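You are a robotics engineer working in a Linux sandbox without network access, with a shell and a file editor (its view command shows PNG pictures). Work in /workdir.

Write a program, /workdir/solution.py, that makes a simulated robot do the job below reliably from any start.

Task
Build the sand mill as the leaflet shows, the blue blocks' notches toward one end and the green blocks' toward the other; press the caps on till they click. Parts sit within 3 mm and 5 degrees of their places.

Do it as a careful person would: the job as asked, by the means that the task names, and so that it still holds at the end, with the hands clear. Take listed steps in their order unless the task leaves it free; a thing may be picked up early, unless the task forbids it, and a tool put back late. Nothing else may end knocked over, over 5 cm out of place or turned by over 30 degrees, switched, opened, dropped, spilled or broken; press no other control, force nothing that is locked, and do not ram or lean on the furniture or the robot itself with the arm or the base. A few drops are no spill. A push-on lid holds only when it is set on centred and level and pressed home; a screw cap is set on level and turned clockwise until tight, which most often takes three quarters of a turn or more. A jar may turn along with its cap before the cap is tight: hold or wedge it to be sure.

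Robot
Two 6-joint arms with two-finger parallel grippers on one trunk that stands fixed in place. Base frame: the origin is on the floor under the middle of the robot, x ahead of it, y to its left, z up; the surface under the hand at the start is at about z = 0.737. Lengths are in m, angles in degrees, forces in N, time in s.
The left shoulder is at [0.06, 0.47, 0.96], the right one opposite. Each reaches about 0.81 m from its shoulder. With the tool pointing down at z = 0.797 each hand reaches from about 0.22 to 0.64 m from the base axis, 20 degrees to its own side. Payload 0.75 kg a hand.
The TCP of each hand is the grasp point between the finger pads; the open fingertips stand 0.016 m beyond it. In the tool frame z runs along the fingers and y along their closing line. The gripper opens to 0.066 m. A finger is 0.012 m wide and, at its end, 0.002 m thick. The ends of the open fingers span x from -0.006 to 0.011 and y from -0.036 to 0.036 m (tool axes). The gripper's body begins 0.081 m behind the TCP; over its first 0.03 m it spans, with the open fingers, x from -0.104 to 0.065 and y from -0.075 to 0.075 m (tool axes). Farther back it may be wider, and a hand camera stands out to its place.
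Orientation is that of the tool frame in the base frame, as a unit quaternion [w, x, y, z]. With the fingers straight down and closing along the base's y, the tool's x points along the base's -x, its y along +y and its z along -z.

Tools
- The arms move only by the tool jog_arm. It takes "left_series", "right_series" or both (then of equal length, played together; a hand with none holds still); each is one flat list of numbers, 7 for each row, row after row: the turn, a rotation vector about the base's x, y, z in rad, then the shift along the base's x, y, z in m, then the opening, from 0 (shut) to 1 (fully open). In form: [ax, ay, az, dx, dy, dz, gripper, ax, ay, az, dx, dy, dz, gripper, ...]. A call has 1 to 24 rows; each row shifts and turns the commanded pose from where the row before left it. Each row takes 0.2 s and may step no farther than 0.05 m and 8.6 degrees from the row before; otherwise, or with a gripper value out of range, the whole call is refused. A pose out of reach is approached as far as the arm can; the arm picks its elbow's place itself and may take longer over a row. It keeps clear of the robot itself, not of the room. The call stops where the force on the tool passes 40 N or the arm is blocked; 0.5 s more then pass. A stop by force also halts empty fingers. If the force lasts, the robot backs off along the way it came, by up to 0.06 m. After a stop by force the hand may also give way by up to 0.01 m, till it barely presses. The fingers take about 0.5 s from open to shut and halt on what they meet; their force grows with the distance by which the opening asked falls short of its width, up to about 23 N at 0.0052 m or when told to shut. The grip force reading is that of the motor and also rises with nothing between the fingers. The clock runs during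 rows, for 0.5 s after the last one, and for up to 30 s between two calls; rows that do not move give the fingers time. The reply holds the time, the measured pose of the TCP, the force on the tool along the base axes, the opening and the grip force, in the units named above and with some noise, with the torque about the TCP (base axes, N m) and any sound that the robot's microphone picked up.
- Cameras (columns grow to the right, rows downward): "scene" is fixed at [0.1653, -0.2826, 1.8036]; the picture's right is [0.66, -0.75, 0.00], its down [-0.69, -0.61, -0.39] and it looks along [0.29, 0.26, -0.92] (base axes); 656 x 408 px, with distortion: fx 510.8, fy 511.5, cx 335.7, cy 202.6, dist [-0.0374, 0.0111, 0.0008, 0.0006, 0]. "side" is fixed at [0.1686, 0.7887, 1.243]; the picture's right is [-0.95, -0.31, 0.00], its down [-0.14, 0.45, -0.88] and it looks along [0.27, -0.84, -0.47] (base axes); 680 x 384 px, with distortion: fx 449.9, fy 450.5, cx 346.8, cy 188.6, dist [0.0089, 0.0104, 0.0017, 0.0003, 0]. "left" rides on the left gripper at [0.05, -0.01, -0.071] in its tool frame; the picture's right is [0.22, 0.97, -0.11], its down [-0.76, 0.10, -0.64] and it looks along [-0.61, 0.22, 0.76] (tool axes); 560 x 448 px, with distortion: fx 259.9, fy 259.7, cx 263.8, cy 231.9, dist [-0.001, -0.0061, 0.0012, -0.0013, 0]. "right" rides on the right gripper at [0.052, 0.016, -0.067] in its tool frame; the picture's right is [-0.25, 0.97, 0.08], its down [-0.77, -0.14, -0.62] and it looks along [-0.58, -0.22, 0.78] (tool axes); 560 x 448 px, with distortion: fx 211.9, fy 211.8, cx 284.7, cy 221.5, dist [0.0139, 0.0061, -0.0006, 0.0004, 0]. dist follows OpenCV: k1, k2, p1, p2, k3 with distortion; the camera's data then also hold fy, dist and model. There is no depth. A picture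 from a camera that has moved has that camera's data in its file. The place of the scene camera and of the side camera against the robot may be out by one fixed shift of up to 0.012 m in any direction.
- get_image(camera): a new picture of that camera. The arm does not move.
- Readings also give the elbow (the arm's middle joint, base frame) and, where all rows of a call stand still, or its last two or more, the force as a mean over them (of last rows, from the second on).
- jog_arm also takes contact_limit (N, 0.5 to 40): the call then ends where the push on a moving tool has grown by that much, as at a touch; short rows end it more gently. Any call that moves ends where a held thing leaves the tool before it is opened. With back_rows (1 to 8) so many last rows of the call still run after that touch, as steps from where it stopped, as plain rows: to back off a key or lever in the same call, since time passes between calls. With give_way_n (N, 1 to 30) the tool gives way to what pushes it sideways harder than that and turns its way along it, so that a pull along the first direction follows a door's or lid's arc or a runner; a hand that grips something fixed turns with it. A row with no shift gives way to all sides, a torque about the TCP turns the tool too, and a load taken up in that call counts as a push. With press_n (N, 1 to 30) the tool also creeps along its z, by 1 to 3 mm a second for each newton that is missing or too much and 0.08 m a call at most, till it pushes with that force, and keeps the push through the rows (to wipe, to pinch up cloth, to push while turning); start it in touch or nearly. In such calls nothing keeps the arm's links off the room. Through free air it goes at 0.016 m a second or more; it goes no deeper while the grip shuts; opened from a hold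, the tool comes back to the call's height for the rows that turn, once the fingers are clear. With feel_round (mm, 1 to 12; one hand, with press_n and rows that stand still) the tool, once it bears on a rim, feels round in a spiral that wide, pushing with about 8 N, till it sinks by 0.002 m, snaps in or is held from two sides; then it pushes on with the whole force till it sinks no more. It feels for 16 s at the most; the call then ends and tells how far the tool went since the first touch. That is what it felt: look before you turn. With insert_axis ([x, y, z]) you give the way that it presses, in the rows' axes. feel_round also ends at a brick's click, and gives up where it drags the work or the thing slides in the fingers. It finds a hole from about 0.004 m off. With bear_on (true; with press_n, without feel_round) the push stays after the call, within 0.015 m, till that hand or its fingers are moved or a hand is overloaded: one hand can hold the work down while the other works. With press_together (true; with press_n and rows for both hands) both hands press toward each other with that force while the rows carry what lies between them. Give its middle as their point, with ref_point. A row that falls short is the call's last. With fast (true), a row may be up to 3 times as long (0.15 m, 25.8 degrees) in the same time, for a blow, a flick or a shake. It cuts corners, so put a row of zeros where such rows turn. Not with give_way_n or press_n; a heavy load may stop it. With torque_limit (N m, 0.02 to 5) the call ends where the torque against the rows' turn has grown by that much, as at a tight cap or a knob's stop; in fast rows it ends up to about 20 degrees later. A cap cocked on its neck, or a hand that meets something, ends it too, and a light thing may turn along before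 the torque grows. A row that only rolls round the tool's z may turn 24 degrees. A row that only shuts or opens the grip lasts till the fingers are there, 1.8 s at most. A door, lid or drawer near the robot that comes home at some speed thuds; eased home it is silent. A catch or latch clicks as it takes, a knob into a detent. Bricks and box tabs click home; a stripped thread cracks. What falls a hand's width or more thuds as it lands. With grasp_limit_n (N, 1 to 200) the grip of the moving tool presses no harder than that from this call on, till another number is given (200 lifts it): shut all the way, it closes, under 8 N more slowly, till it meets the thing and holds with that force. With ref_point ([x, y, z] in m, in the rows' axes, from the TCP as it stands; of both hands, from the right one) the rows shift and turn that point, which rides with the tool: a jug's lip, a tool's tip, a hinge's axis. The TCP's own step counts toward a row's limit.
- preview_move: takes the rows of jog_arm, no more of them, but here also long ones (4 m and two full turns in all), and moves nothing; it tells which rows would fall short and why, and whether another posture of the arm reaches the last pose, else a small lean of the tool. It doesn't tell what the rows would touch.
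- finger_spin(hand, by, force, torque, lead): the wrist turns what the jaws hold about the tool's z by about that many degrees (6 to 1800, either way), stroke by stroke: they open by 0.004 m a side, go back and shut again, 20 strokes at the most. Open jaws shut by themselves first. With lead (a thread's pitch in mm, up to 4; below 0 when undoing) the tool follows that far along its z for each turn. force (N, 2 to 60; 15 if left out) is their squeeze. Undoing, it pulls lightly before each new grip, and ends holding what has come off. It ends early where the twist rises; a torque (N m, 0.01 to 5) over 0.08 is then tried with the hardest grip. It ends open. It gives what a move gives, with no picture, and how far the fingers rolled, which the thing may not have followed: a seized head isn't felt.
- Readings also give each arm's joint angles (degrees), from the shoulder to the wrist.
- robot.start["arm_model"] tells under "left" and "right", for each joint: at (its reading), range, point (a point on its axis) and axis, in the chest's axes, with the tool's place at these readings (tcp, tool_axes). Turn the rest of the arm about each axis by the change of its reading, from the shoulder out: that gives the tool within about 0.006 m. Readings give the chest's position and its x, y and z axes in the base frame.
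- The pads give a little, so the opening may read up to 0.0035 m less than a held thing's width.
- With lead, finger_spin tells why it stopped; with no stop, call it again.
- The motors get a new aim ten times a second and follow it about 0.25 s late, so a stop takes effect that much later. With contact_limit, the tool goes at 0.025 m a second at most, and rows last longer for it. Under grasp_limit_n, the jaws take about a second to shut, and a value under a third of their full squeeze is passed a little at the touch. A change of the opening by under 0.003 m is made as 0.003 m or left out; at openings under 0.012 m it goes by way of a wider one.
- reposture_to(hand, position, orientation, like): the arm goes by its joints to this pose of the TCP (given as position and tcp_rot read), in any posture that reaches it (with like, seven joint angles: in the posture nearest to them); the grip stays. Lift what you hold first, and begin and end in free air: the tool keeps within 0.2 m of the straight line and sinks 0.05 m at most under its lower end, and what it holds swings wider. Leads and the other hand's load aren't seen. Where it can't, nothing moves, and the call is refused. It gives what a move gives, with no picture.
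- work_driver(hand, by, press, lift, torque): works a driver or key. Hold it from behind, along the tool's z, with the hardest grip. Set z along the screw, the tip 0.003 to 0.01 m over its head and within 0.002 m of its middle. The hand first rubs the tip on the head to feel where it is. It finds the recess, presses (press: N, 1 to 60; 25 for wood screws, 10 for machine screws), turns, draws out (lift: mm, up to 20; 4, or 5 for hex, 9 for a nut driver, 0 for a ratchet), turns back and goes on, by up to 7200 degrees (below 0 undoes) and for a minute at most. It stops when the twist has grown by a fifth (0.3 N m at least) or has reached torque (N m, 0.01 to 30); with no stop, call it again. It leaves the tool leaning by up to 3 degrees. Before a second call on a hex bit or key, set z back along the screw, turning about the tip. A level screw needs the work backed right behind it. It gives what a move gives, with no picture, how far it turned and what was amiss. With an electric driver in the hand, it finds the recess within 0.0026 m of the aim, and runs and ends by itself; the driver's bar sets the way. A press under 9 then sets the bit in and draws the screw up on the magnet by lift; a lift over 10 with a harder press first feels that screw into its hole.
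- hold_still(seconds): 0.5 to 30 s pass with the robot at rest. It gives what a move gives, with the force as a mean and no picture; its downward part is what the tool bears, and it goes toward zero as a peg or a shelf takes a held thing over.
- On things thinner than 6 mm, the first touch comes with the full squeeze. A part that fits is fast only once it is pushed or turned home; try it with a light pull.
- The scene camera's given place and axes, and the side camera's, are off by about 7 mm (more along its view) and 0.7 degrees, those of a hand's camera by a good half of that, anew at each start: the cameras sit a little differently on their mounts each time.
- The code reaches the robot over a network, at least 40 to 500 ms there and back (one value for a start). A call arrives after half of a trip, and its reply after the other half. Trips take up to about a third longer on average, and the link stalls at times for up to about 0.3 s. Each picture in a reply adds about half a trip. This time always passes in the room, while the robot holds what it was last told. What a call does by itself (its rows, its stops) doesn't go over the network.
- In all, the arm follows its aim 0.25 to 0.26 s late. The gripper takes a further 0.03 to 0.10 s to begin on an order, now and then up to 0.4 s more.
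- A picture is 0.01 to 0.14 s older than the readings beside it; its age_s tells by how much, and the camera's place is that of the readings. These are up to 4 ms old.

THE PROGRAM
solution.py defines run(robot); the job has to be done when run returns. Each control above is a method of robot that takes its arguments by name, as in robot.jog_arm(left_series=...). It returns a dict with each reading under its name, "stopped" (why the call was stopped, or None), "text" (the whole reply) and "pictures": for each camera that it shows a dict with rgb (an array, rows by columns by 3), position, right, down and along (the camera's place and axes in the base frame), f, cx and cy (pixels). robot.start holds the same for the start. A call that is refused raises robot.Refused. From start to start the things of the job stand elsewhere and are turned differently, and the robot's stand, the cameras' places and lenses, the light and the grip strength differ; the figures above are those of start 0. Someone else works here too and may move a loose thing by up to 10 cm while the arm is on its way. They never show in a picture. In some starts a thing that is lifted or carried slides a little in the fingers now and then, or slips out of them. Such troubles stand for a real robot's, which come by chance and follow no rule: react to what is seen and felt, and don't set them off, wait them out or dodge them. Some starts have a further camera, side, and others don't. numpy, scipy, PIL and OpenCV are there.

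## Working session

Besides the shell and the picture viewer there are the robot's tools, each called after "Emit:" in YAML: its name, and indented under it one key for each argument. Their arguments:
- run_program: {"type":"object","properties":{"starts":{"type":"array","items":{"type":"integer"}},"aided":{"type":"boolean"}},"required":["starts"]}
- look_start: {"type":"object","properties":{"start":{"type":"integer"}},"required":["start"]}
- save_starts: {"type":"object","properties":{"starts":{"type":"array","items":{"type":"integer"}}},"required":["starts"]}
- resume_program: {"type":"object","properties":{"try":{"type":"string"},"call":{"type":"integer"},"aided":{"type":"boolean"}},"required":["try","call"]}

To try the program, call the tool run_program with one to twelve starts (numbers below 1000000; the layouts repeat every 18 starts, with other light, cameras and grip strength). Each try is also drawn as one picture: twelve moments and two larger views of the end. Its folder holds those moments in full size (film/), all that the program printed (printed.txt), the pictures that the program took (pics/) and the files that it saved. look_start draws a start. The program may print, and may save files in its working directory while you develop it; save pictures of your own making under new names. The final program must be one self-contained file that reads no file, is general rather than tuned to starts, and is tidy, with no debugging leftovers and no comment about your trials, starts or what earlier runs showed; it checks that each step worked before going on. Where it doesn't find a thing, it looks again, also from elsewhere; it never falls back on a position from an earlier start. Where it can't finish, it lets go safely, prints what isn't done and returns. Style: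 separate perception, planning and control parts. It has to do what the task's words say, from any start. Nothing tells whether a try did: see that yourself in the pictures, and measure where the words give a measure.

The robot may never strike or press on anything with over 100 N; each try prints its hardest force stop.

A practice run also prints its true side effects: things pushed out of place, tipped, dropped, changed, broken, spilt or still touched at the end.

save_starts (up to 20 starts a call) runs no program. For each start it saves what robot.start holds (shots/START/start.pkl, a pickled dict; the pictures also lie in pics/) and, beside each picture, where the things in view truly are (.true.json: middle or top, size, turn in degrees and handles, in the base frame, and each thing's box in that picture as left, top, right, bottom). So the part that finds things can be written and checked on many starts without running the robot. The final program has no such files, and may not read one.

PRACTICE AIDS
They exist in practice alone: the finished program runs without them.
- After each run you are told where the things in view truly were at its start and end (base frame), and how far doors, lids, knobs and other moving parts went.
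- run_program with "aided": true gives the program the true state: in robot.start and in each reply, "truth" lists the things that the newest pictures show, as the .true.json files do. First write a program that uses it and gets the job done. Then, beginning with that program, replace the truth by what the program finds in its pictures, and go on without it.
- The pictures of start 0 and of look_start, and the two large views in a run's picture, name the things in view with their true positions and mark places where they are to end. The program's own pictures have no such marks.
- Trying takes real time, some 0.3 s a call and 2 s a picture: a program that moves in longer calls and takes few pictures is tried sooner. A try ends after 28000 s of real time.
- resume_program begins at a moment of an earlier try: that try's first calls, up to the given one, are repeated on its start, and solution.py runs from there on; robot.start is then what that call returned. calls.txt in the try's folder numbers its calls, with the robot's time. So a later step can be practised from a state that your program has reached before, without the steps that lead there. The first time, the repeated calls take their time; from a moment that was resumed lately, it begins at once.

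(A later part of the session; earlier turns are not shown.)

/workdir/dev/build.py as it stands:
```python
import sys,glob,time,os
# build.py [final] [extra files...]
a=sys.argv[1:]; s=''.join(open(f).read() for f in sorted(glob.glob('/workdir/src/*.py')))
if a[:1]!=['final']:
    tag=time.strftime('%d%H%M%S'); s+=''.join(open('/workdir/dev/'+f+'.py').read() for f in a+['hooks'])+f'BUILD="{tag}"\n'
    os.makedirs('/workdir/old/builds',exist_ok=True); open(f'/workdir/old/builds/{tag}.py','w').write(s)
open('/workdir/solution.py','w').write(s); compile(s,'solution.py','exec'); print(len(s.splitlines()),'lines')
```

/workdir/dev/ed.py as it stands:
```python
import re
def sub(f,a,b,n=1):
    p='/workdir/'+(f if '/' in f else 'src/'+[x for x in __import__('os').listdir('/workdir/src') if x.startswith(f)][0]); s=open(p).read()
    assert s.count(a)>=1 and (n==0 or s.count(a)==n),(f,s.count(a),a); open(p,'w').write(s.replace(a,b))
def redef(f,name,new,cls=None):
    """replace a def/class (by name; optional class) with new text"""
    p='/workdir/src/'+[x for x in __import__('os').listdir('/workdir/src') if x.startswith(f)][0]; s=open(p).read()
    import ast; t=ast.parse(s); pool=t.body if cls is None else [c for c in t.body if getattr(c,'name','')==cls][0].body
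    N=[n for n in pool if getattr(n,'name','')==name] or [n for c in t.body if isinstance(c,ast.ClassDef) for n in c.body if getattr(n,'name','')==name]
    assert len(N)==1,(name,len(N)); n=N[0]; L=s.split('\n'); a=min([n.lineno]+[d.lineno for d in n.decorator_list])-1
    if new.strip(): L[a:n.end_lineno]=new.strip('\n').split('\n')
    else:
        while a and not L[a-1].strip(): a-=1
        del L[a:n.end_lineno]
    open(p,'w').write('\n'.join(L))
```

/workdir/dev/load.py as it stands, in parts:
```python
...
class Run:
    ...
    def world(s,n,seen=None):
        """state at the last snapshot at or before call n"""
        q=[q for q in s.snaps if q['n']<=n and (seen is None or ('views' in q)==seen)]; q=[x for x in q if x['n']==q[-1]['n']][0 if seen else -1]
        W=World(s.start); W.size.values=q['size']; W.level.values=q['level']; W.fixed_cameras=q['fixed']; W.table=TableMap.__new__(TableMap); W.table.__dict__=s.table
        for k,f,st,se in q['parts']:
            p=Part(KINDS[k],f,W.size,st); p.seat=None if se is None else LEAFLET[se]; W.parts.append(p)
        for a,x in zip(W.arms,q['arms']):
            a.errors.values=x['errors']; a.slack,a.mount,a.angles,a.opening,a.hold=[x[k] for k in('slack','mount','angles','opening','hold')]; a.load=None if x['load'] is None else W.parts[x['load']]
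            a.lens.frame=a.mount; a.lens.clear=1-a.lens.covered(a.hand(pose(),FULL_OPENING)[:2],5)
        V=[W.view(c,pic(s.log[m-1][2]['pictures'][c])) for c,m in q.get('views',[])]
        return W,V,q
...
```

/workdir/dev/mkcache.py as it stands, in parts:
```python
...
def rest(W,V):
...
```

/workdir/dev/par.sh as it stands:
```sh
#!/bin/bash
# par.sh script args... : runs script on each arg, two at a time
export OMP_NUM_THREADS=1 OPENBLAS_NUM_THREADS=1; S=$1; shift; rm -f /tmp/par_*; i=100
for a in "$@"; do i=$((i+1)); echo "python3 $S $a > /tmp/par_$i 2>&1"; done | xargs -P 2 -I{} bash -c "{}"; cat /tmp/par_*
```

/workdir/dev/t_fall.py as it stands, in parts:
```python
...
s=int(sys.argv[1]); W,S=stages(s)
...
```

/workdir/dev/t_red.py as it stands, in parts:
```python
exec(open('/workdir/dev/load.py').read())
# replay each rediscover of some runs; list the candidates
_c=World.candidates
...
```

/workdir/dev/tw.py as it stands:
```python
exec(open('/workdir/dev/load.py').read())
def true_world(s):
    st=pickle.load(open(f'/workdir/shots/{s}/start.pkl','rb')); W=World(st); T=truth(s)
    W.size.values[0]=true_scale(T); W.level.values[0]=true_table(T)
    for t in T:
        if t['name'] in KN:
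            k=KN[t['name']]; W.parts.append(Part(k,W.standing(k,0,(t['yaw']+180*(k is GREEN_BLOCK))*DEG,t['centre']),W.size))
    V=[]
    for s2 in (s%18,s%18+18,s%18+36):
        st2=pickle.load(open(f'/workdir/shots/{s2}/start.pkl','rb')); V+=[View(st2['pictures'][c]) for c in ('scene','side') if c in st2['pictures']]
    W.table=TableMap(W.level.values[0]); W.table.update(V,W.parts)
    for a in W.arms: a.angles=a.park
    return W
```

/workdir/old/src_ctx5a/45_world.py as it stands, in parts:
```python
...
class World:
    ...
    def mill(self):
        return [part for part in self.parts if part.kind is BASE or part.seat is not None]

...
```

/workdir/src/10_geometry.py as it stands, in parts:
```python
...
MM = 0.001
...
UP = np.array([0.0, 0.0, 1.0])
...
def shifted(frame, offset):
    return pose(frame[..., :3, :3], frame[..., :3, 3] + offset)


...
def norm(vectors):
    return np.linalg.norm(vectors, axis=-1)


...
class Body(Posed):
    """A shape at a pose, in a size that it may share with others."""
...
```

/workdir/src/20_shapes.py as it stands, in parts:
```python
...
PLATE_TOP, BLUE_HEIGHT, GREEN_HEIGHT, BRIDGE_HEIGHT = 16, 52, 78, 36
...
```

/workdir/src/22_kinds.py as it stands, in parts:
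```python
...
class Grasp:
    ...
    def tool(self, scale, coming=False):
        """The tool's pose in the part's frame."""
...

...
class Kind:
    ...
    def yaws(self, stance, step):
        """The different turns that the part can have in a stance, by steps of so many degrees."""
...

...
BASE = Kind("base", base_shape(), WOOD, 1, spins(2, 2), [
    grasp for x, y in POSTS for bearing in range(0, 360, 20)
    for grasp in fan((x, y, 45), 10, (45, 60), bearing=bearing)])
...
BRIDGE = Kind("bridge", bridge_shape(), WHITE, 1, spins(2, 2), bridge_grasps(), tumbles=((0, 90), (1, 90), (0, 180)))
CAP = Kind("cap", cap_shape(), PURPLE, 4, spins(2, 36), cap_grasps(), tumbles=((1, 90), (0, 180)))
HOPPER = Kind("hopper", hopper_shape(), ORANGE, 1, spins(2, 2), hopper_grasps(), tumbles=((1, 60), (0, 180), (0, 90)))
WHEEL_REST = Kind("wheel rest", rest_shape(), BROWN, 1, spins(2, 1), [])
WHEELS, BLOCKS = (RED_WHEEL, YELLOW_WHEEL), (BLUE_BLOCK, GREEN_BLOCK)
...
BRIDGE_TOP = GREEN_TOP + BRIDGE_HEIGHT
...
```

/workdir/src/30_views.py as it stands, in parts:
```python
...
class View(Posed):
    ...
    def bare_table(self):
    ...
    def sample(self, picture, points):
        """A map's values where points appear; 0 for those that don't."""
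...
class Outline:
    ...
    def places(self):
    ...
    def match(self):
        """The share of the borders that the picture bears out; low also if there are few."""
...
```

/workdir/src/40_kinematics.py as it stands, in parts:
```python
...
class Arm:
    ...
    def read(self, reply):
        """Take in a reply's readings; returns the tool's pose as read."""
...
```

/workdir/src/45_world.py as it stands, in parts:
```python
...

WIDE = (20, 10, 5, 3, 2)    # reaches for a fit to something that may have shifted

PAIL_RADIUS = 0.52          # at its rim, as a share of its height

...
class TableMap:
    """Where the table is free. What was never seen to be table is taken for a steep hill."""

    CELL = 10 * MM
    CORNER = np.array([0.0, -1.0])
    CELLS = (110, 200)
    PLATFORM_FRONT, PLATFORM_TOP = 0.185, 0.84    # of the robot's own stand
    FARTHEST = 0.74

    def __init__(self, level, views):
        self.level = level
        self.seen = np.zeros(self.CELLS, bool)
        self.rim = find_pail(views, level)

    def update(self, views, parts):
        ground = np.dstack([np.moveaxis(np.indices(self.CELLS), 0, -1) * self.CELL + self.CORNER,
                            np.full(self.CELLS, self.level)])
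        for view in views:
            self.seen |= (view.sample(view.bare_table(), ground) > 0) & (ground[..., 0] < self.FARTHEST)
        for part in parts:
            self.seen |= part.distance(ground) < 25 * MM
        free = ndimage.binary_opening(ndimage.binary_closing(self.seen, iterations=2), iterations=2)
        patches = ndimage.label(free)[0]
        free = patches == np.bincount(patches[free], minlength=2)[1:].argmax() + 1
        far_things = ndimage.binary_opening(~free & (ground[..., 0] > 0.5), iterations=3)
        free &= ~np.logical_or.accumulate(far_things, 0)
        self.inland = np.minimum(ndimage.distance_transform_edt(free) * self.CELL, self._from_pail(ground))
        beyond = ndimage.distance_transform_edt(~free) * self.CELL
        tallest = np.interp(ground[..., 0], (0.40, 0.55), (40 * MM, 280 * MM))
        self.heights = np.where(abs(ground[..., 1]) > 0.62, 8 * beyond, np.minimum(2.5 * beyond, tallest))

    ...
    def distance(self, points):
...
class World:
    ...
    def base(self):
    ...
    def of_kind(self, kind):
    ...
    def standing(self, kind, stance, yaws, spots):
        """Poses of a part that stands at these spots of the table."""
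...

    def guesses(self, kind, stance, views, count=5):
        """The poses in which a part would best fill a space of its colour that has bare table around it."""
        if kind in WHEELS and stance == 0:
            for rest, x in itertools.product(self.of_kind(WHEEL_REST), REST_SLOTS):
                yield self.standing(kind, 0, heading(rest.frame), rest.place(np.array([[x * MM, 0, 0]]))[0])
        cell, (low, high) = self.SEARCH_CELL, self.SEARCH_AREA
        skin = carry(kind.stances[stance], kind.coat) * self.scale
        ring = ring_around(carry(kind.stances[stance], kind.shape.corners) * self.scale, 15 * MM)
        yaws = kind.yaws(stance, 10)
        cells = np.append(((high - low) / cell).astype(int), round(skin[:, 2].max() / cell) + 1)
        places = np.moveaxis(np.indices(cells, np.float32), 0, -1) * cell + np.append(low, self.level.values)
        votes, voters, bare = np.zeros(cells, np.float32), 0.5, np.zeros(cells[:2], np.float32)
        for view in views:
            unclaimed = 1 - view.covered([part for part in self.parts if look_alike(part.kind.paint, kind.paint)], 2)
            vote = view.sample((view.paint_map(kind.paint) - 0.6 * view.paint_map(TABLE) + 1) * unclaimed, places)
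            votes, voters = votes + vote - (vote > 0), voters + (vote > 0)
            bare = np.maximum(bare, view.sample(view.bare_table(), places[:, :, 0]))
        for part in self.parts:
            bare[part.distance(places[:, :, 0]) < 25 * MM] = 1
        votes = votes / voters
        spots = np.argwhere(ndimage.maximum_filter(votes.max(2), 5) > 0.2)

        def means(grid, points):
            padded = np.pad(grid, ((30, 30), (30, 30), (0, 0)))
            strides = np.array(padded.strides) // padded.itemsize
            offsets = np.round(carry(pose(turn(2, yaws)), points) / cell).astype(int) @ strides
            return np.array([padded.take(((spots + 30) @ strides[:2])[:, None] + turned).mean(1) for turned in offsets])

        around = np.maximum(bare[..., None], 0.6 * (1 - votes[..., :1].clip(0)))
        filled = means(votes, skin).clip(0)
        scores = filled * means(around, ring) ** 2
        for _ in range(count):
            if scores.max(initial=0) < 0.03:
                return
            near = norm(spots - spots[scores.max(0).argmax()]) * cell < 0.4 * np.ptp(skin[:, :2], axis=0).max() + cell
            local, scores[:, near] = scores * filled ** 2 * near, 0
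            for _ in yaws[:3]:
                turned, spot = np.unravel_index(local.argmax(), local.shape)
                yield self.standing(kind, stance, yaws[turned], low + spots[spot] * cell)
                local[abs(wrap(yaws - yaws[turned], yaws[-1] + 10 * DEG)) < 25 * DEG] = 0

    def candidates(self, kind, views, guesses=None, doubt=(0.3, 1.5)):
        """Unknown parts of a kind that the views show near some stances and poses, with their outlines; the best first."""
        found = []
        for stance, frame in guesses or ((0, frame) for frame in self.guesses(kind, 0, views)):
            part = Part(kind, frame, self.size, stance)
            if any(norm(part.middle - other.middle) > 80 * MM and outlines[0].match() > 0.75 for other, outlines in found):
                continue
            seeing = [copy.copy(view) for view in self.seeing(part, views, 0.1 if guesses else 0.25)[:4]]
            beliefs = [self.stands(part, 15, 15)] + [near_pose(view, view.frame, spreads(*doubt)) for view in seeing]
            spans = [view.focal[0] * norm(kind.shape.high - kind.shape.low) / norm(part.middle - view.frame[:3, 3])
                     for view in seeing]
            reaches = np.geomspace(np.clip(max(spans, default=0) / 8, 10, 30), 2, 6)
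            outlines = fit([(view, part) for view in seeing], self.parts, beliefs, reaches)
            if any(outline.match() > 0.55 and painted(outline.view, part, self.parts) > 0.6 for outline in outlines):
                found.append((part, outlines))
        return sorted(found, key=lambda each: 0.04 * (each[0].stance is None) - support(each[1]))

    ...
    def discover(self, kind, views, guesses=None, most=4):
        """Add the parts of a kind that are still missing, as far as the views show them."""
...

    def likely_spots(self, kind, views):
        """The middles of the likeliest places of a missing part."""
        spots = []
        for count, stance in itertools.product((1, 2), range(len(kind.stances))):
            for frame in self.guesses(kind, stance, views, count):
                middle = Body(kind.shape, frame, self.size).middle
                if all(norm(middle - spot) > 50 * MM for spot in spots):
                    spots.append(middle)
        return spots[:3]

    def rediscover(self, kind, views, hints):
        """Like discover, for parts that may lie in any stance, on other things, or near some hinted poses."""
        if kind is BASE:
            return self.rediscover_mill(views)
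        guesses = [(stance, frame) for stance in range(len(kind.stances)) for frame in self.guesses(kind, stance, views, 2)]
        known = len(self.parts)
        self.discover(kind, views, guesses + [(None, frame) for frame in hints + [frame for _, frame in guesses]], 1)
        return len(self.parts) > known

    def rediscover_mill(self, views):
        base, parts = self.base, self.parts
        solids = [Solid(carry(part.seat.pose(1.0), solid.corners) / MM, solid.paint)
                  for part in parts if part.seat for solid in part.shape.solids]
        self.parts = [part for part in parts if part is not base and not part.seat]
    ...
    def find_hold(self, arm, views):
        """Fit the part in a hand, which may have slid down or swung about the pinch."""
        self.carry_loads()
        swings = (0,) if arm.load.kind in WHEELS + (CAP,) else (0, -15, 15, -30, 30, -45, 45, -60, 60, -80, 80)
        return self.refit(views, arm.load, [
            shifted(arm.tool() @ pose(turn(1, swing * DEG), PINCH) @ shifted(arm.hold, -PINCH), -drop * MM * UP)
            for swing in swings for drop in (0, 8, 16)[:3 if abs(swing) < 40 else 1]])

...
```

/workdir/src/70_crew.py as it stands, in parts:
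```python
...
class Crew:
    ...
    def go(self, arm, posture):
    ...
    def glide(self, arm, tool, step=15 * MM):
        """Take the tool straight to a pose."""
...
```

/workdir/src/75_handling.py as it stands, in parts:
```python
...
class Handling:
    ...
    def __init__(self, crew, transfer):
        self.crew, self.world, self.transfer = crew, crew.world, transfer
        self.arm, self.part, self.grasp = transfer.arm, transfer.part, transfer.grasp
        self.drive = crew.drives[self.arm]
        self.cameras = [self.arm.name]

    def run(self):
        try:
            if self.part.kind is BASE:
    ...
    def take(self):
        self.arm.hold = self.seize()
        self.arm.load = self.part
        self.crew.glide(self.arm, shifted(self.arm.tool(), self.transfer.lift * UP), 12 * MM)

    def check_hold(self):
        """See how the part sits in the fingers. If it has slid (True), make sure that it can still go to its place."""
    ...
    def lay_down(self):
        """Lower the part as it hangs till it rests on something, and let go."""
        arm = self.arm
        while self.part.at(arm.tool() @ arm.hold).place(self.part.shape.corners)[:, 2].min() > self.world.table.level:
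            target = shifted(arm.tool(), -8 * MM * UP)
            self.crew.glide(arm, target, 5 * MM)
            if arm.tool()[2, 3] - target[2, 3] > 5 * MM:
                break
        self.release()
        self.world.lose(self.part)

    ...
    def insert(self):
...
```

```bash
cd /workdir && export OMP_NUM_THREADS=1 OPENBLAS_NUM_THREADS=1 && cat > /tmp/e.py <<'E'
import sys; sys.path.insert(0,'dev')
from ed import *
sub('45','''may have shifted

PAIL''','''may have shifted
PAIL''')
sub('45','''
    FARTHEST = 0.74''','')
sub('45','''        for view in views:
            self.seen |= (view.sample(view.bare_table(), ground) > 0) & (ground[..., 0] < self.FARTHEST)
''','''        needed = ground[..., 0] < max(0.6, *(part.middle[0] for part in parts)) + 0.1
        for view in views:
            self.seen |= needed & (view.sample(view.bare_table(), ground) > 0)
''')
sub('45','''        swings = (0,) if arm.load.kind in WHEELS + (CAP,) else (0, -15, 15, -30, 30, -45, 45, -60, 60, -80, 80)
''','''        swings = (0,) if arm.load.kind in WHEELS + (CAP,) else (0, -15, 15, -30, 30, -45, 45, -60, 60, -80, 80)
        drops = (0,) if arm.load.kind is CAP else (0, 8, 16)
''')
sub('45','for drop in (0, 8, 16)[:3','for drop in drops[:3')
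sub('22','tumbles=((1, 90), (0, 180)))\nHOPPER','tumbles=((1, 90), (1, 123), (1, 157), (0, 180)))\nHOPPER')
sub('45','''    def guesses(self, kind, stance, views, count=5):
        """The poses in which a part would best fill a space of its colour that has bare table around it."""''','''    def floors(self, kind):
        """The heights over the table at which a part may have come to rest. A cap is small enough to lie on the mill."""
        tops = [PLATE_TOP] + [BRIDGE_TOP for part in self.of_kind(BRIDGE) if part.seat]
        return [0.0] + [top * MM * self.scale for top in tops if kind is CAP]

    def guesses(self, kind, stance, views, count=5, floor=0.0):
        """The poses in which a part would best fill a space of its colour that has bare table around it."""''')
sub('45','np.append(low, self.level.values)\n','np.append(low, self.level.values + floor)\n')
sub('45','''        votes = votes / voters
''','''        votes = votes / voters * (not floor or self.base.distance(places[:, :, :1] - floor * UP) < cell)
''')
sub('45','''                yield self.standing(kind, stance, yaws[turned], low + spots[spot] * cell)''','''                yield shifted(self.standing(kind, stance, yaws[turned], low + spots[spot] * cell), floor * UP)''')
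sub('45','''            if any(outline.match() > 0.55 and painted''','''            if kind is CAP and stance is None and part.middle[2] < self.level.values[0] + 17 * MM:
                continue    # on the table, a cap has nothing to lean on
            if any(outline.match() > 0.55 and painted''')
redef('45','likely_spots','''
    def likely_spots(self, kind, views):
        """The middles of the likeliest places of a missing part."""
        spots, stances = [], range(1 if kind is CAP else len(kind.stances))
        for count, floor, stance in itertools.product((1, 2), self.floors(kind), stances):
            for frame in self.guesses(kind, stance, views, count, floor):
                middle = Body(kind.shape, frame, self.size).middle
                if all(norm(middle - spot) > 50 * MM for spot in spots):
                    spots.append(middle)
        return spots[:3]
''')
redef('45','rediscover','''
    def rediscover(self, kind, views, hints):
        """Like discover, for parts that may lie in any stance, on other things, or near some hinted poses."""
        if kind is BASE:
            return self.rediscover_mill(views)
        guesses, known = [], len(self.parts)
        for floor, stance in itertools.product(self.floors(kind), range(len(kind.stances))):
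            frames = list(self.guesses(kind, stance, views, 2, floor))
            guesses += [(stance, frame) for frame in frames if not floor]
            hints = hints + frames
        self.discover(kind, views, guesses + [(None, frame) for frame in hints], 1)
        return len(self.parts) > known
''')
sub('75','''        self.cameras = [self.arm.name]

    def run''','''        self.cameras = [self.arm.name]
        self.lifted = None    # the posture over the place that the part came from

    def run''')
sub('75','''        self.crew.glide(self.arm, shifted(self.arm.tool(), self.transfer.lift * UP), 12 * MM)
''','''        self.crew.glide(self.arm, shifted(self.arm.tool(), self.transfer.lift * UP), 12 * MM)
        self.lifted = self.arm.angles
''')
sub('75','''        """Lower the part as it hangs till it rests on something, and let go."""
        arm = self.arm
''','''        """Take the part back, lower it as it hangs till it rests on something, and let go."""
        arm = self.arm
        if self.lifted is not None:
            with contextlib.suppress(Setback):
                self.crew.go(arm, self.lifted)
''')
E
python3 /tmp/e.py; cat dev/t_red.py; grep -n "FIND cap\|found" runs/021_start1{09,11,12,16}/log.txt | grep -A1 "FIND cap" | cut -c1-130 | head -40
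```

```text
exec(open('/workdir/dev/load.py').read())
# replay each rediscover of some runs; list the candidates
_c=World.candidates
def cand(s,kind,*a,**k):
    F=_c(s,kind,*a,**k)
    print('  ',*['%s:%s(%s)'%(p.stance,'/'.join('%d'%(100*o.match()) for o in O),'%d° s%d o%d'%(np.arccos(p.frame[2,2].clip(-1,1))/DEG,100*support(O),100*sum(np.mean(x.distance(p.place(kind.coat))<0) for x in s.parts))) for p,O in F[:int(os.environ.get('K',7))]]); return F
World.candidates=cand
for r in sys.argv[1:]:
    R=Run(r)
    for q in [q for q in R.snaps if q.get('step')=='rediscover'][:int(os.environ.get('N',3))]:
        S=R.snaps; R.snaps=[q]; W,_,_=R.world(q['n'],False); R.snaps=S; V=[]
        if os.environ.get('KIND','') not in KINDS[q['kind']].name: continue
        for name,n,f,B in q['old']:
            v=W.view(name,pic(R.log[n-1][2]['pictures'][name])); v.frame=f; v.robot=[b.at(x) for b,x in zip(v.robot,B)]; V.append(v)
            if v.arm:
                m=max(i for i in range(n) if R.log[i][0]!='get_image'); v.clear=1-v.covered(v.arm.hand(f@inverse(v.arm.mount),R.log[m][2][name+'_grip_width'])[:2],5)
        print(r,q['n'],KINDS[q['kind']].name,end=''); W.rediscover(KINDS[q['kind']],V,q['hints'])
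runs/021_start109/log.txt:465: 680 1191 FIND cap
runs/021_start109/log.txt:466: 697 1224 found True None  [419.6 211.6 754.9] e[-4.4 2.6 -0.1] TRUE [([0.424, 0.209, 0.755], -78.0,
runs/021_start109/log.txt:544: 809 1364 FIND cap
runs/021_start109/log.txt:545:1026 1826 found False TRUE [([0.337, 0.011, 0.923], -114.0, 90), ([0.382, -0.02, 0.923], -111.0, 0),
runs/021_start109/log.txt:573:1061 1878 FIND cap
runs/021_start109/log.txt:574:1243 2258 found False TRUE [([0.337, 0.011, 0.923], -114.0, 90), ([0.382, -0.02, 0.923], -111.0, 0),
runs/021_start109/log.txt:577:1245 2258 FIND cap
runs/021_start109/log.txt:578:1432 2656 found False TRUE [([0.337, 0.011, 0.923], -114.0, 90), ([0.382, -0.02, 0.923], -111.0, 0),
runs/021_start109/log.txt:581:1434 2656 FIND cap
runs/021_start109/log.txt:582:1611 3022 found False TRUE [([0.337, 0.011, 0.923], -114.0, 90), ([0.382, -0.02, 0.923], -111.0, 0),
runs/021_start109/log.txt:585:1613 3022 FIND cap
runs/021_start109/log.txt:586:1790 3389 found False TRUE [([0.337, 0.011, 0.923], -114.0, 90), ([0.382, -0.02, 0.923], -111.0, 0),
runs/021_start109/log.txt:589:1792 3389 FIND cap
runs/021_start109/log.txt:590:1977 3773 found False TRUE [([0.337, 0.011, 0.923], -114.0, 90), ([0.382, -0.02, 0.923], -111.0, 0),
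runs/021_start109/log.txt:593:1979 3773 FIND cap
runs/021_start109/log.txt:594:2156 4140 found False TRUE [([0.337, 0.011, 0.923], -114.0, 90), ([0.382, -0.02, 0.923], -111.0, 0),
runs/021_start109/log.txt:597:2158 4140 FIND cap
runs/021_start109/log.txt:598:2335 4506 found False TRUE [([0.337, 0.011, 0.923], -114.0, 90), ([0.382, -0.02, 0.923], -111.0, 0),
runs/021_start109/log.txt:601:2337 4506 FIND cap
runs/021_start109/log.txt:602:2524 4902 found False TRUE [([0.337, 0.011, 0.923], -114.0, 90), ([0.382, -0.02, 0.923], -111.0, 0),
runs/021_start109/log.txt:605:2526 4902 FIND cap
runs/021_start109/log.txt:606:2713 5298 found False TRUE [([0.337, 0.011, 0.923], -114.0, 90), ([0.382, -0.02, 0.923], -111.0, 0),
runs/021_start109/log.txt:609:2715 5298 FIND cap
runs/021_start109/log.txt:610:2892 5662 found False TRUE [([0.337, 0.011, 0.923], -114.0, 90), ([0.382, -0.02, 0.923], -111.0, 0),
--
runs/021_start111/log.txt:546: 817 1573 FIND cap
runs/021_start111/log.txt:547: 836 1618 found True 0 [538.3 101.9 751.1] e[0.3 2.9 -1.9] TRUE [([0.34, 0.495, 0.753], 133.0, 0), (
--
runs/021_start112/log.txt:352: 520 820 FIND cap
runs/021_start112/log.txt:353: 539 858 found True 0 [555.6 351.5 751.4] e[54.6 -1.5 -2.6] TRUE [([0.443, -0.1, 0.923], -64.0, 0), 
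runs/021_start112/log.txt:362: 547 871 FIND cap
runs/021_start112/log.txt:363: 567 909 found True 0 [497. 360.6 751.4] e[-4. 7.6 -2.6] TRUE [([0.443, -0.1, 0.923], -64.0, 0), ([0
runs/021_start112/log.txt:425: 627 998 FIND cap
runs/021_start112/log.txt:426: 644 1029 found True 2 [343.1 427.7 751.4] e[-4.9 5.7 -2.6] TRUE [([0.443, -0.1, 0.923], -64.0, 0), 
--
runs/021_start116/log.txt:467: 729 1303 FIND cap
runs/021_start116/log.txt:468: 749 1350 found True 2 [583.1 -83.6 752.6] e[-2.9 0.4 -1.4] TRUE [([0.586, -0.084, 0.754], -48.0, 18
```

```bash
cd /workdir && export OMP_NUM_THREADS=1 OPENBLAS_NUM_THREADS=1 && time KIND=cap N=9 K=5 dev/par.sh dev/t_red.py 21_109 21_111 21_112 21_116 | cut -c1-220
```

```text
21_109 697 cap   2:96/95/83/64(123° s68 o0) 2:52/79/62/73(123° s47 o0) 1:70/52/61/64(90° s46 o0) 1:65/64/68/78(89° s45 o0) 2:54/75/51/80(123° s45 o0)
21_109 826 cap   None:92/88/73(89° s48 o0) None:66/75/80(87° s41 o0) None:89/78/66(18° s39 o0) None:58/85/50(83° s39 o0) None:50/75/81(93° s39 o0)
21_109 834 cap   None:93/94/91/88(90° s66 o2) None:93/43/89/70(26° s49 o0) None:56/57/64/89(84° s48 o0) None:63/57/71/51(121° s46 o0) None:58/40/57/64(110° s42 o0)
21_109 842 cap   None:93/92/91/89(90° s63 o0) None:93/50/88/66(26° s50 o0) None:55/62/63/77(97° s49 o0) None:65/57/72/41(122° s46 o0) None:58/47/61/58(112° s44 o0)
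21_109 900 cap   None:95/95/90/86(90° s68 o0) None:91/91/91/86(87° s61 o0) None:72/93/90/47(70° s54 o0) None:93/48/90/77(31° s52 o0) None:93/64/62/72(36° s51 o0)
21_109 908 cap   None:92/94/92/86(86° s65 o0) None:92/91/91/86(87° s62 o0) None:93/48/86/79(30° s52 o0) None:87/54/66/69(35° s48 o0) None:58/50/63/55(109° s45 o0)
21_111 836 cap   0:61/90/83/87(0° s57 o0) 1:82/63/60/75(90° s46 o0) 1:32/58/65/84(89° s40 o0) 0:35/42/88/88(0° s40 o0) 1:60/47/42/59(90° s39 o0)
21_112 539 cap   2:83/85/66(122° s46 o0) 0:90/86/82(0° s44 o0) 1:64/86/81(90° s41 o0) 1:65/63/84(90° s41 o0) 1:57/60/73(90° s39 o0)
21_112 567 cap   0:93/88/81/87(0° s58 o0) 0:92/92/72/87(0° s57 o0) 1:70/52/51/82(89° s45 o0) 4:55/50/46/62(179° s41 o0) 1:62/46/40/87(90° s40 o0)
21_112 644 cap   4:92/82/82/61(179° s62 o0) 4:92/80/82/58(179° s61 o0) 3:55/70/57/55(157° s45 o0) 3:66/57/58/52(157° s45 o0) 0:53/89/66/64(0° s45 o0)
21_116 749 cap   4:96/96/87/70(179° s70 o0) 4:95/96/82/61(179° s68 o0) 3:67/73/69/76(157° s55 o0) 0:90/89/53/79(0° s54 o0) 3:68/71/70/76(157° s54 o0)
real	0m38.305s
user	1m6.558s
sys	0m0.911s
```

```bash
cd /workdir && export OMP_NUM_THREADS=1 OPENBLAS_NUM_THREADS=1 && cat > /tmp/e.py <<'E'
import sys; sys.path.insert(0,'dev')
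from ed import *
sub('45','for _ in yaws[:3]:','for _ in yaws[:8 if kind is CAP else 3]:')
sub('dev/load.py',"W.table.__dict__=s.table","W.table.__dict__={'rim':np.array([np.inf,0,0.7]),**s.table}")
E
python3 /tmp/e.py; grep -n "TableMap" dev/*.py; cat dev/sim.py dev/t_fall.py; cat dev/sum.py
```

```text
dev/load.py:31:        W=World(s.start); W.size.values=q['size']; W.level.values=q['level']; W.fixed_cameras=q['fixed']; W.table=TableMap.__new__(TableMap); W.table.__dict__={'rim':np.array([np.inf,0,0.7]),**s.table}
dev/t_survey.py:27:    tm=TableMap(W.level.values[0],V,W.parts); im=cv2.applyColorMap((tm.heights[::-1,::-1]*900).astype(np.uint8),cv2.COLORMAP_JET); im[tm.inland[::-1,::-1]>0]=255
dev/tw.py:11:    W.table=TableMap(W.level.values[0]); W.table.update(V,W.parts)
exec(open('/workdir/dev/tw.py').read())
def desc(W,t):
    a=np.arccos(-(t.part.frame@t.symmetry@t.grasp.tool(W.scale))[2,2])/DEG; b=np.arccos(-(t.goal@t.grasp.tool(W.scale))[2,2])/DEG
    return '%s%s%s(%.0f %d>%d%s)'%('' if t.seat else '*',t.part.kind.name[:3],t.arm.name[0].upper(),t.cost,a,b,'s'*t.grasp.snug+'l'*bool(t.grasp.lean))
def do(W,t):
    a=t.arm; o=t.grasp.opening(W.scale); a.opening=o; G=t.grasp.tool(W.scale); f=desc(W,t)
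    if plan_path(W,a,t.way_in[0]) is None: f+='!in'
    if t.part.kind is not BASE:
        t.part.frame=t.part.frame@t.symmetry; a.angles=a.solve(shifted(t.part.frame@t.grasp.tool(W.scale,True),t.lift*UP)); a.load=t.part; a.hold=inverse(G); a.opening=t.grasp.width
        if plan_path(W,a,a.solve(shifted(t.goal@G,t.rise*UP))) is None: f+='!carry'
    a.load=None; goal=t.goal; t.part.frame=goal if t.seat else t.place; t.part.seat=t.seat; t.part.fast|=bool(t.seat); t.part.stance=W.stance_of(t.part); W.carry_loads()
    way,_=way_out(a,goal@G,o,surroundings(W,t.grasp.snug and t.part)); a.angles=way[-1]; a.opening=o
    if plan_path(W,a,a.park) is None: f+='!out'
    a.angles=a.park; return f+('' if t.seat else 's%d'%t.part.stance)
def fill(W,P,seat,most=14):
    out=[]
    for k in range(most):
        t=P.next_transfer(seat)
        if t is None: return out+['!FAIL']
        out.append(do(W,t))
        if t.seat: return out
    return out+['!LOOP']
def save(W): return [(p.frame,p.seat,p.fast,p.stance) for p in W.parts]
def restore(W,S):
    for p,x in zip(W.parts,S): p.frame,p.seat,p.fast,p.stance=x
def stages(s):
    """cached states before each seat is filled"""
    W=true_world(s); f='/workdir/out/stages%d.pkl'%s
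    if not os.path.exists(f) or os.environ.get('FRESH'):
        P=Planner(W); S=[]; out=[]; t0=time.time()
        for seat in LEAFLET:
            while True:
                st=[(a,None if b is None else LEAFLET.index(b),c,d) for a,b,c,d in save(W)]
                t=P.next_transfer(seat); out.append(do(W,t))
                if t.seat: S.append((st,W.parts.index(t.part))); break
        print(s,*out,'t%d'%(time.time()-t0)); pickle.dump(S,open(f,'wb'))
    return W,[([(a,None if b is None else LEAFLET[b],c,d) for a,b,c,d in st],i) for st,i in pickle.load(open(f,'rb'))]
exec(open('/workdir/dev/sim.py').read())
# SEATS=0,1 STANCES=1,2 N=4 t_fall.py layout
s=int(sys.argv[1]); W,S=stages(s)
def drop(k,seed):
    rng=np.random.default_rng([s,k,seed]); restore(W,S[k][0]); p=W.parts[S[k][1]]; a,b=p.frame[:3,3],W.base.frame[:3,3]
    sts=[int(x) for x in os.environ['STANCES'].split(',')] if os.environ.get('STANCES') else list(table_stances(p.kind)); p.stance=int(rng.choice(sts))
    while True:
        p.frame=W.standing(p.kind,p.stance,rng.uniform(0,6.283),a+(b-a)*rng.choice([0,rng.uniform()])+rng.normal(0,0.025,3))
        if p.kind is CAP and p.stance==2:
            f=p.frame; f=pose(turn(2,rng.uniform(0,6.3))@turn(1,rng.uniform(110,180)*DEG),f[:3,3]); p.frame=shifted(f,(W.table.level-p.at(f).place(p.shape.corners)[:,2].min())*UP)
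        sk=p.place(p.shape.skin)
        if all(o.distance(sk).min()>0 and p.distance(o.place(o.shape.skin)).min()>0 for o in W.parts if o is not p) and W.table.from_edge(p.middle[None])[0]>0.01: return p
if __name__=='__main__':
  for k in map(int,os.environ['SEATS'].split(',')):
    for seed in range(int(os.environ.get('N',2))):
        p=drop(k,seed); P=Planner(W); P.siting_steps=0; t0=time.time()
        d='%d/%d/%d %s st%d %s gap%d:'%(s,k,seed,p.kind.name[:3],p.stance,(p.middle[:2]*1000).round(),1000*min(o.distance(p.place(p.shape.skin)).min() for o in W.parts if o is not p))
        print(d,*fill(W,P,LEAFLET[k]),*(fill(W,P,LEAFLET[k+1]) if k in(0,3) and not p.seat and W.seated(LEAFLET[k]) else []),'t%d'%(time.time()-t0),flush=True)
import sys,re,glob
for r in sys.argv[1:]:
  for d in sorted(glob.glob('/workdir/runs/%03d_start%s'%(int(r.split('_')[0]),r.split('_')[1] if '_' in r else '*'))):
    out=[]
    for l in open(d+'/log.txt'):
        w=l.split()
        if 'TRANSFER' in l:
            m=re.search(r'TRANSFER (.*) (left|right) (seat|table).*tilt (\d+)',l); out.append(' %s:%s%s%s%s'%(w[0],'*'*(m[3]=='table'),m[1][:3],m[2][0].upper(),m[4]))
        elif w[2:3]==['align']: out.append("'")
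        elif 'snap' in l: snap=1; out.append('+')
        elif w[2:3]==['bear'] and out[-1]=='+': out.append(w[3])
        elif '=== DROP' in l: out.append(' DROP'+w[-1])
        elif 'SETBACK dropped' in l: pass
        elif 'SETBACK' in l:
            t=' !%s'%' '.join(w[3:])[:50]
            if t!=out[-1]: out+=[' @'+w[0],t]
        elif 'heard' in l: out.append(' <%s>'%re.search(r"heard: ([^']*)",l)[1])
        elif w[2:3]==['found']: out.append(' {'+' '.join(w[3:5])+'}')
        elif w[2:3] in(['push_home'],['set_aside'],['lay_down'],['Traceback']): out.append(' '+w[2].upper())
    print(d.split('/')[-1],''.join(out))
```

```bash
cd /workdir && sed -i 's/TableMap(W.level.values\[0\]);/TableMap(W.level.values[0],V);/' dev/tw.py && python3 - <<'E'
s=open('/workdir/dev/t_fall.py').read()
a=s.index("        if p.kind is CAP and p.stance==2:"); b=s.index("        sk=p.place")
open('/workdir/dev/t_fall.py','w').write(s[:a]+s[b:])
E
python3 dev/build.py; (SEATS=11 STANCES=1,2,3 N=4 dev/par.sh dev/t_fall.py 0 1 2 3 4 5; SEATS=7 N=4 dev/par.sh dev/t_fall.py 0 1 2 3) 2>&1 | cut -c1-200
```

```text
2589 lines
0/11/0 hop st1 [ 451. -445.] gap50: hopR(3 44>15) t0
0/11/1 hop st1 [ 499. -435.] gap50: hopR(1 44>14) t0
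0/11/2 hop st2 [ 525. -464.] gap50: *hopR(30 50>70)s1 hopR(2 14>44) t4
0/11/3 hop st3 [ 461. -421.] gap23: *hopR(16 45>52)s0 hopR(1 14>14) t0
1/11/0 hop st3 [ 396. -426.] gap24: hopR(5 45>52) t0
1/11/1 hop st1 [ 393. -401.] gap33: hopR(1 44>14) t0
1/11/2 hop st3 [ 406. -472.] gap46: hopR(10 45>52) t0
1/11/3 hop st1 [ 384. -393.] gap9: hopR(2 44>15) t0
2/11/0 hop st2 [ 535. -532.] gap46: !FAIL t2
2/11/1 hop st2 [ 554. -549.] gap46: *hopR(7 44>45)s3 hopR(9 45>52) t3
2/11/2 hop st2 [ 554. -520.] gap46: *hopR(6 70>20)s3 hopR(9 45>52) t3
2/11/3 hop st3 [ 504. -395.] gap46: hopR(5 55>44) t0
3/11/0 hop st2 [ 515. -343.] gap50: *hopR(31 50>70)s1 hopR(2 14>44) t4
3/11/1 hop st2 [ 596. -519.] gap50: *hopR(29 50>70)s1 hopR(1 29>29) t4
3/11/2 hop st1 [ 490. -364.] gap42: hopR(2 14>45) t0
3/11/3 hop st3 [ 593. -410.] gap50: *hopR(5 0>0)s3 *hopR(6 0>0)s3 hopR(10 45>52) t4
4/11/0 hop st3 [ 584. -388.] gap46: *hopR(5 0>0)s3 *hopR(6 0>0)s3 hopR(10 45>52) t4
4/11/1 hop st1 [ 594. -459.] gap46: hopR(6 52>52) t0
4/11/2 hop st3 [ 545. -512.] gap46: *hopR(5 0>0)s3 *hopR(5 0>0)s3 *hopR(5 0>0)s3 *hopR(5 0>0)s3 hopR(7 45>52) t7
4/11/3 hop st2 [ 582. -455.] gap46: *hopR(7 45>45)s3 hopR(8 45>52) t2
5/11/0 hop st2 [ 479. -475.] gap50: *hopR(28 50>70)s1 hopR(1 29>30) t7
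5/11/1 hop st3 [ 521. -353.] gap50: *hopR(8 20>20)s3 hopR(10 45>52) t2
5/11/2 hop st2 [ 561. -468.] gap50: *hopR(28 50>70)s1 hopR(1 44>14) t5
5/11/3 hop st1 [ 529. -397.] gap50: hopR(1 29>30) t0
0/7/0 cap st3 [494. 267.] gap50: capL(2 0>0) t1
0/7/1 cap st4 [539. 301.] gap50: capL(2 0>0) t0
0/7/2 cap st3 [463. 193.] gap50: capL(2 0>0) t1
0/7/3 cap st1 [515. 222.] gap50: capL(2 0>0) t0
1/7/0 cap st3 [249.  54.] gap46: capL(4 34>34) t1
1/7/1 cap st3 [273. -35.] gap18: capL(4 34>34) t0
1/7/2 cap st0 [287.  35.] gap29: capR(3 0>0) t1
1/7/3 cap st2 [301.  -6.] gap2: capL(4 34>34) t0
2/7/0 cap st3 [283. 118.] gap46: capL(4 34>34) t1
2/7/1 cap st2 [238. 163.] gap46: capL(4 34>34) t1
2/7/2 cap st4 [311.  78.] gap46: capL(4 34>34) t1
2/7/3 cap st0 [283. 172.] gap46: capL(4 34>34) t1
3/7/0 cap st2 [424.  64.] gap14: capL(4 45>45) t1
3/7/1 cap st0 [450. 267.] gap50: capL(4 45>45) t1
3/7/2 cap st4 [510. 265.] gap50: capL(4 45>45) t0
3/7/3 cap st4 [465. 319.] gap50: capL(4 45>45) t0
```

```bash
cd /workdir && SEATS=10 STANCES=1,2,3,4 N=5 dev/par.sh dev/t_fall.py 0 1 2 3 2>&1 | cut -c1-200
```

```text
0/10/0 cap st2 [627. 176.] gap50: *capL(18 16>35)s1 capL(4 45>45) t3
0/10/1 cap st1 [627. 210.] gap50: *capL(14 10>0)s1 capL(4 45>45) t6
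0/10/2 cap st2 [508. 175.] gap50: *capL(9 13>20)s1 capL(4 45>45) t5
0/10/3 cap st3 [586. 142.] gap50: *capL(16 34>35)s1 capL(4 45>45) t5
0/10/4 cap st4 [608. 194.] gap50: *capL(12 54>35)s1 capL(4 45>45) t4
1/10/0 cap st1 [313. 183.] gap46: capL(5 35>54) t0
1/10/1 cap st1 [291. 259.] gap46: capL(5 35>54) t0
1/10/2 cap st1 [358.  62.] gap24: capL(5 45>45) t0
1/10/3 cap st2 [372. 197.] gap46: *capL(9 33>0)s1 capL(5 35>54) t4
1/10/4 cap st3 [302. 279.] gap46: *capL(12 31>35)s1 capL(5 35>54) t4
2/10/0 cap st4 [319. 127.] gap46: *capL(12 55>35)s1 capL(5 35>54) t3
2/10/1 cap st3 [316. 170.] gap46: *capL(11 46>20)s1 capL(5 35>54) t4
2/10/2 cap st4 [328. 307.] gap46: *capL(14 40>50)s1 capL(5 35>54) t4
2/10/3 cap st4 [354. 284.] gap46: *capL(13 55>35)s1 capL(5 35>54) t3
2/10/4 cap st1 [325. 310.] gap46: capL(5 35>54) t0
3/10/0 cap st1 [343. 389.] gap50: capL(4 45>45) t0
3/10/1 cap st1 [349. 312.] gap50: capL(4 45>45) t0
3/10/2 cap st3 [345. 490.] gap50: *capL(9 46>20)s1 capL(4 45>45) t4
3/10/3 cap st4 [410. 427.] gap50: *capL(11 54>35)s1 capL(4 45>45) t4
3/10/4 cap st1 [364. 503.] gap50: *capL(9 0>0)s1 capL(4 45>45) t6
```

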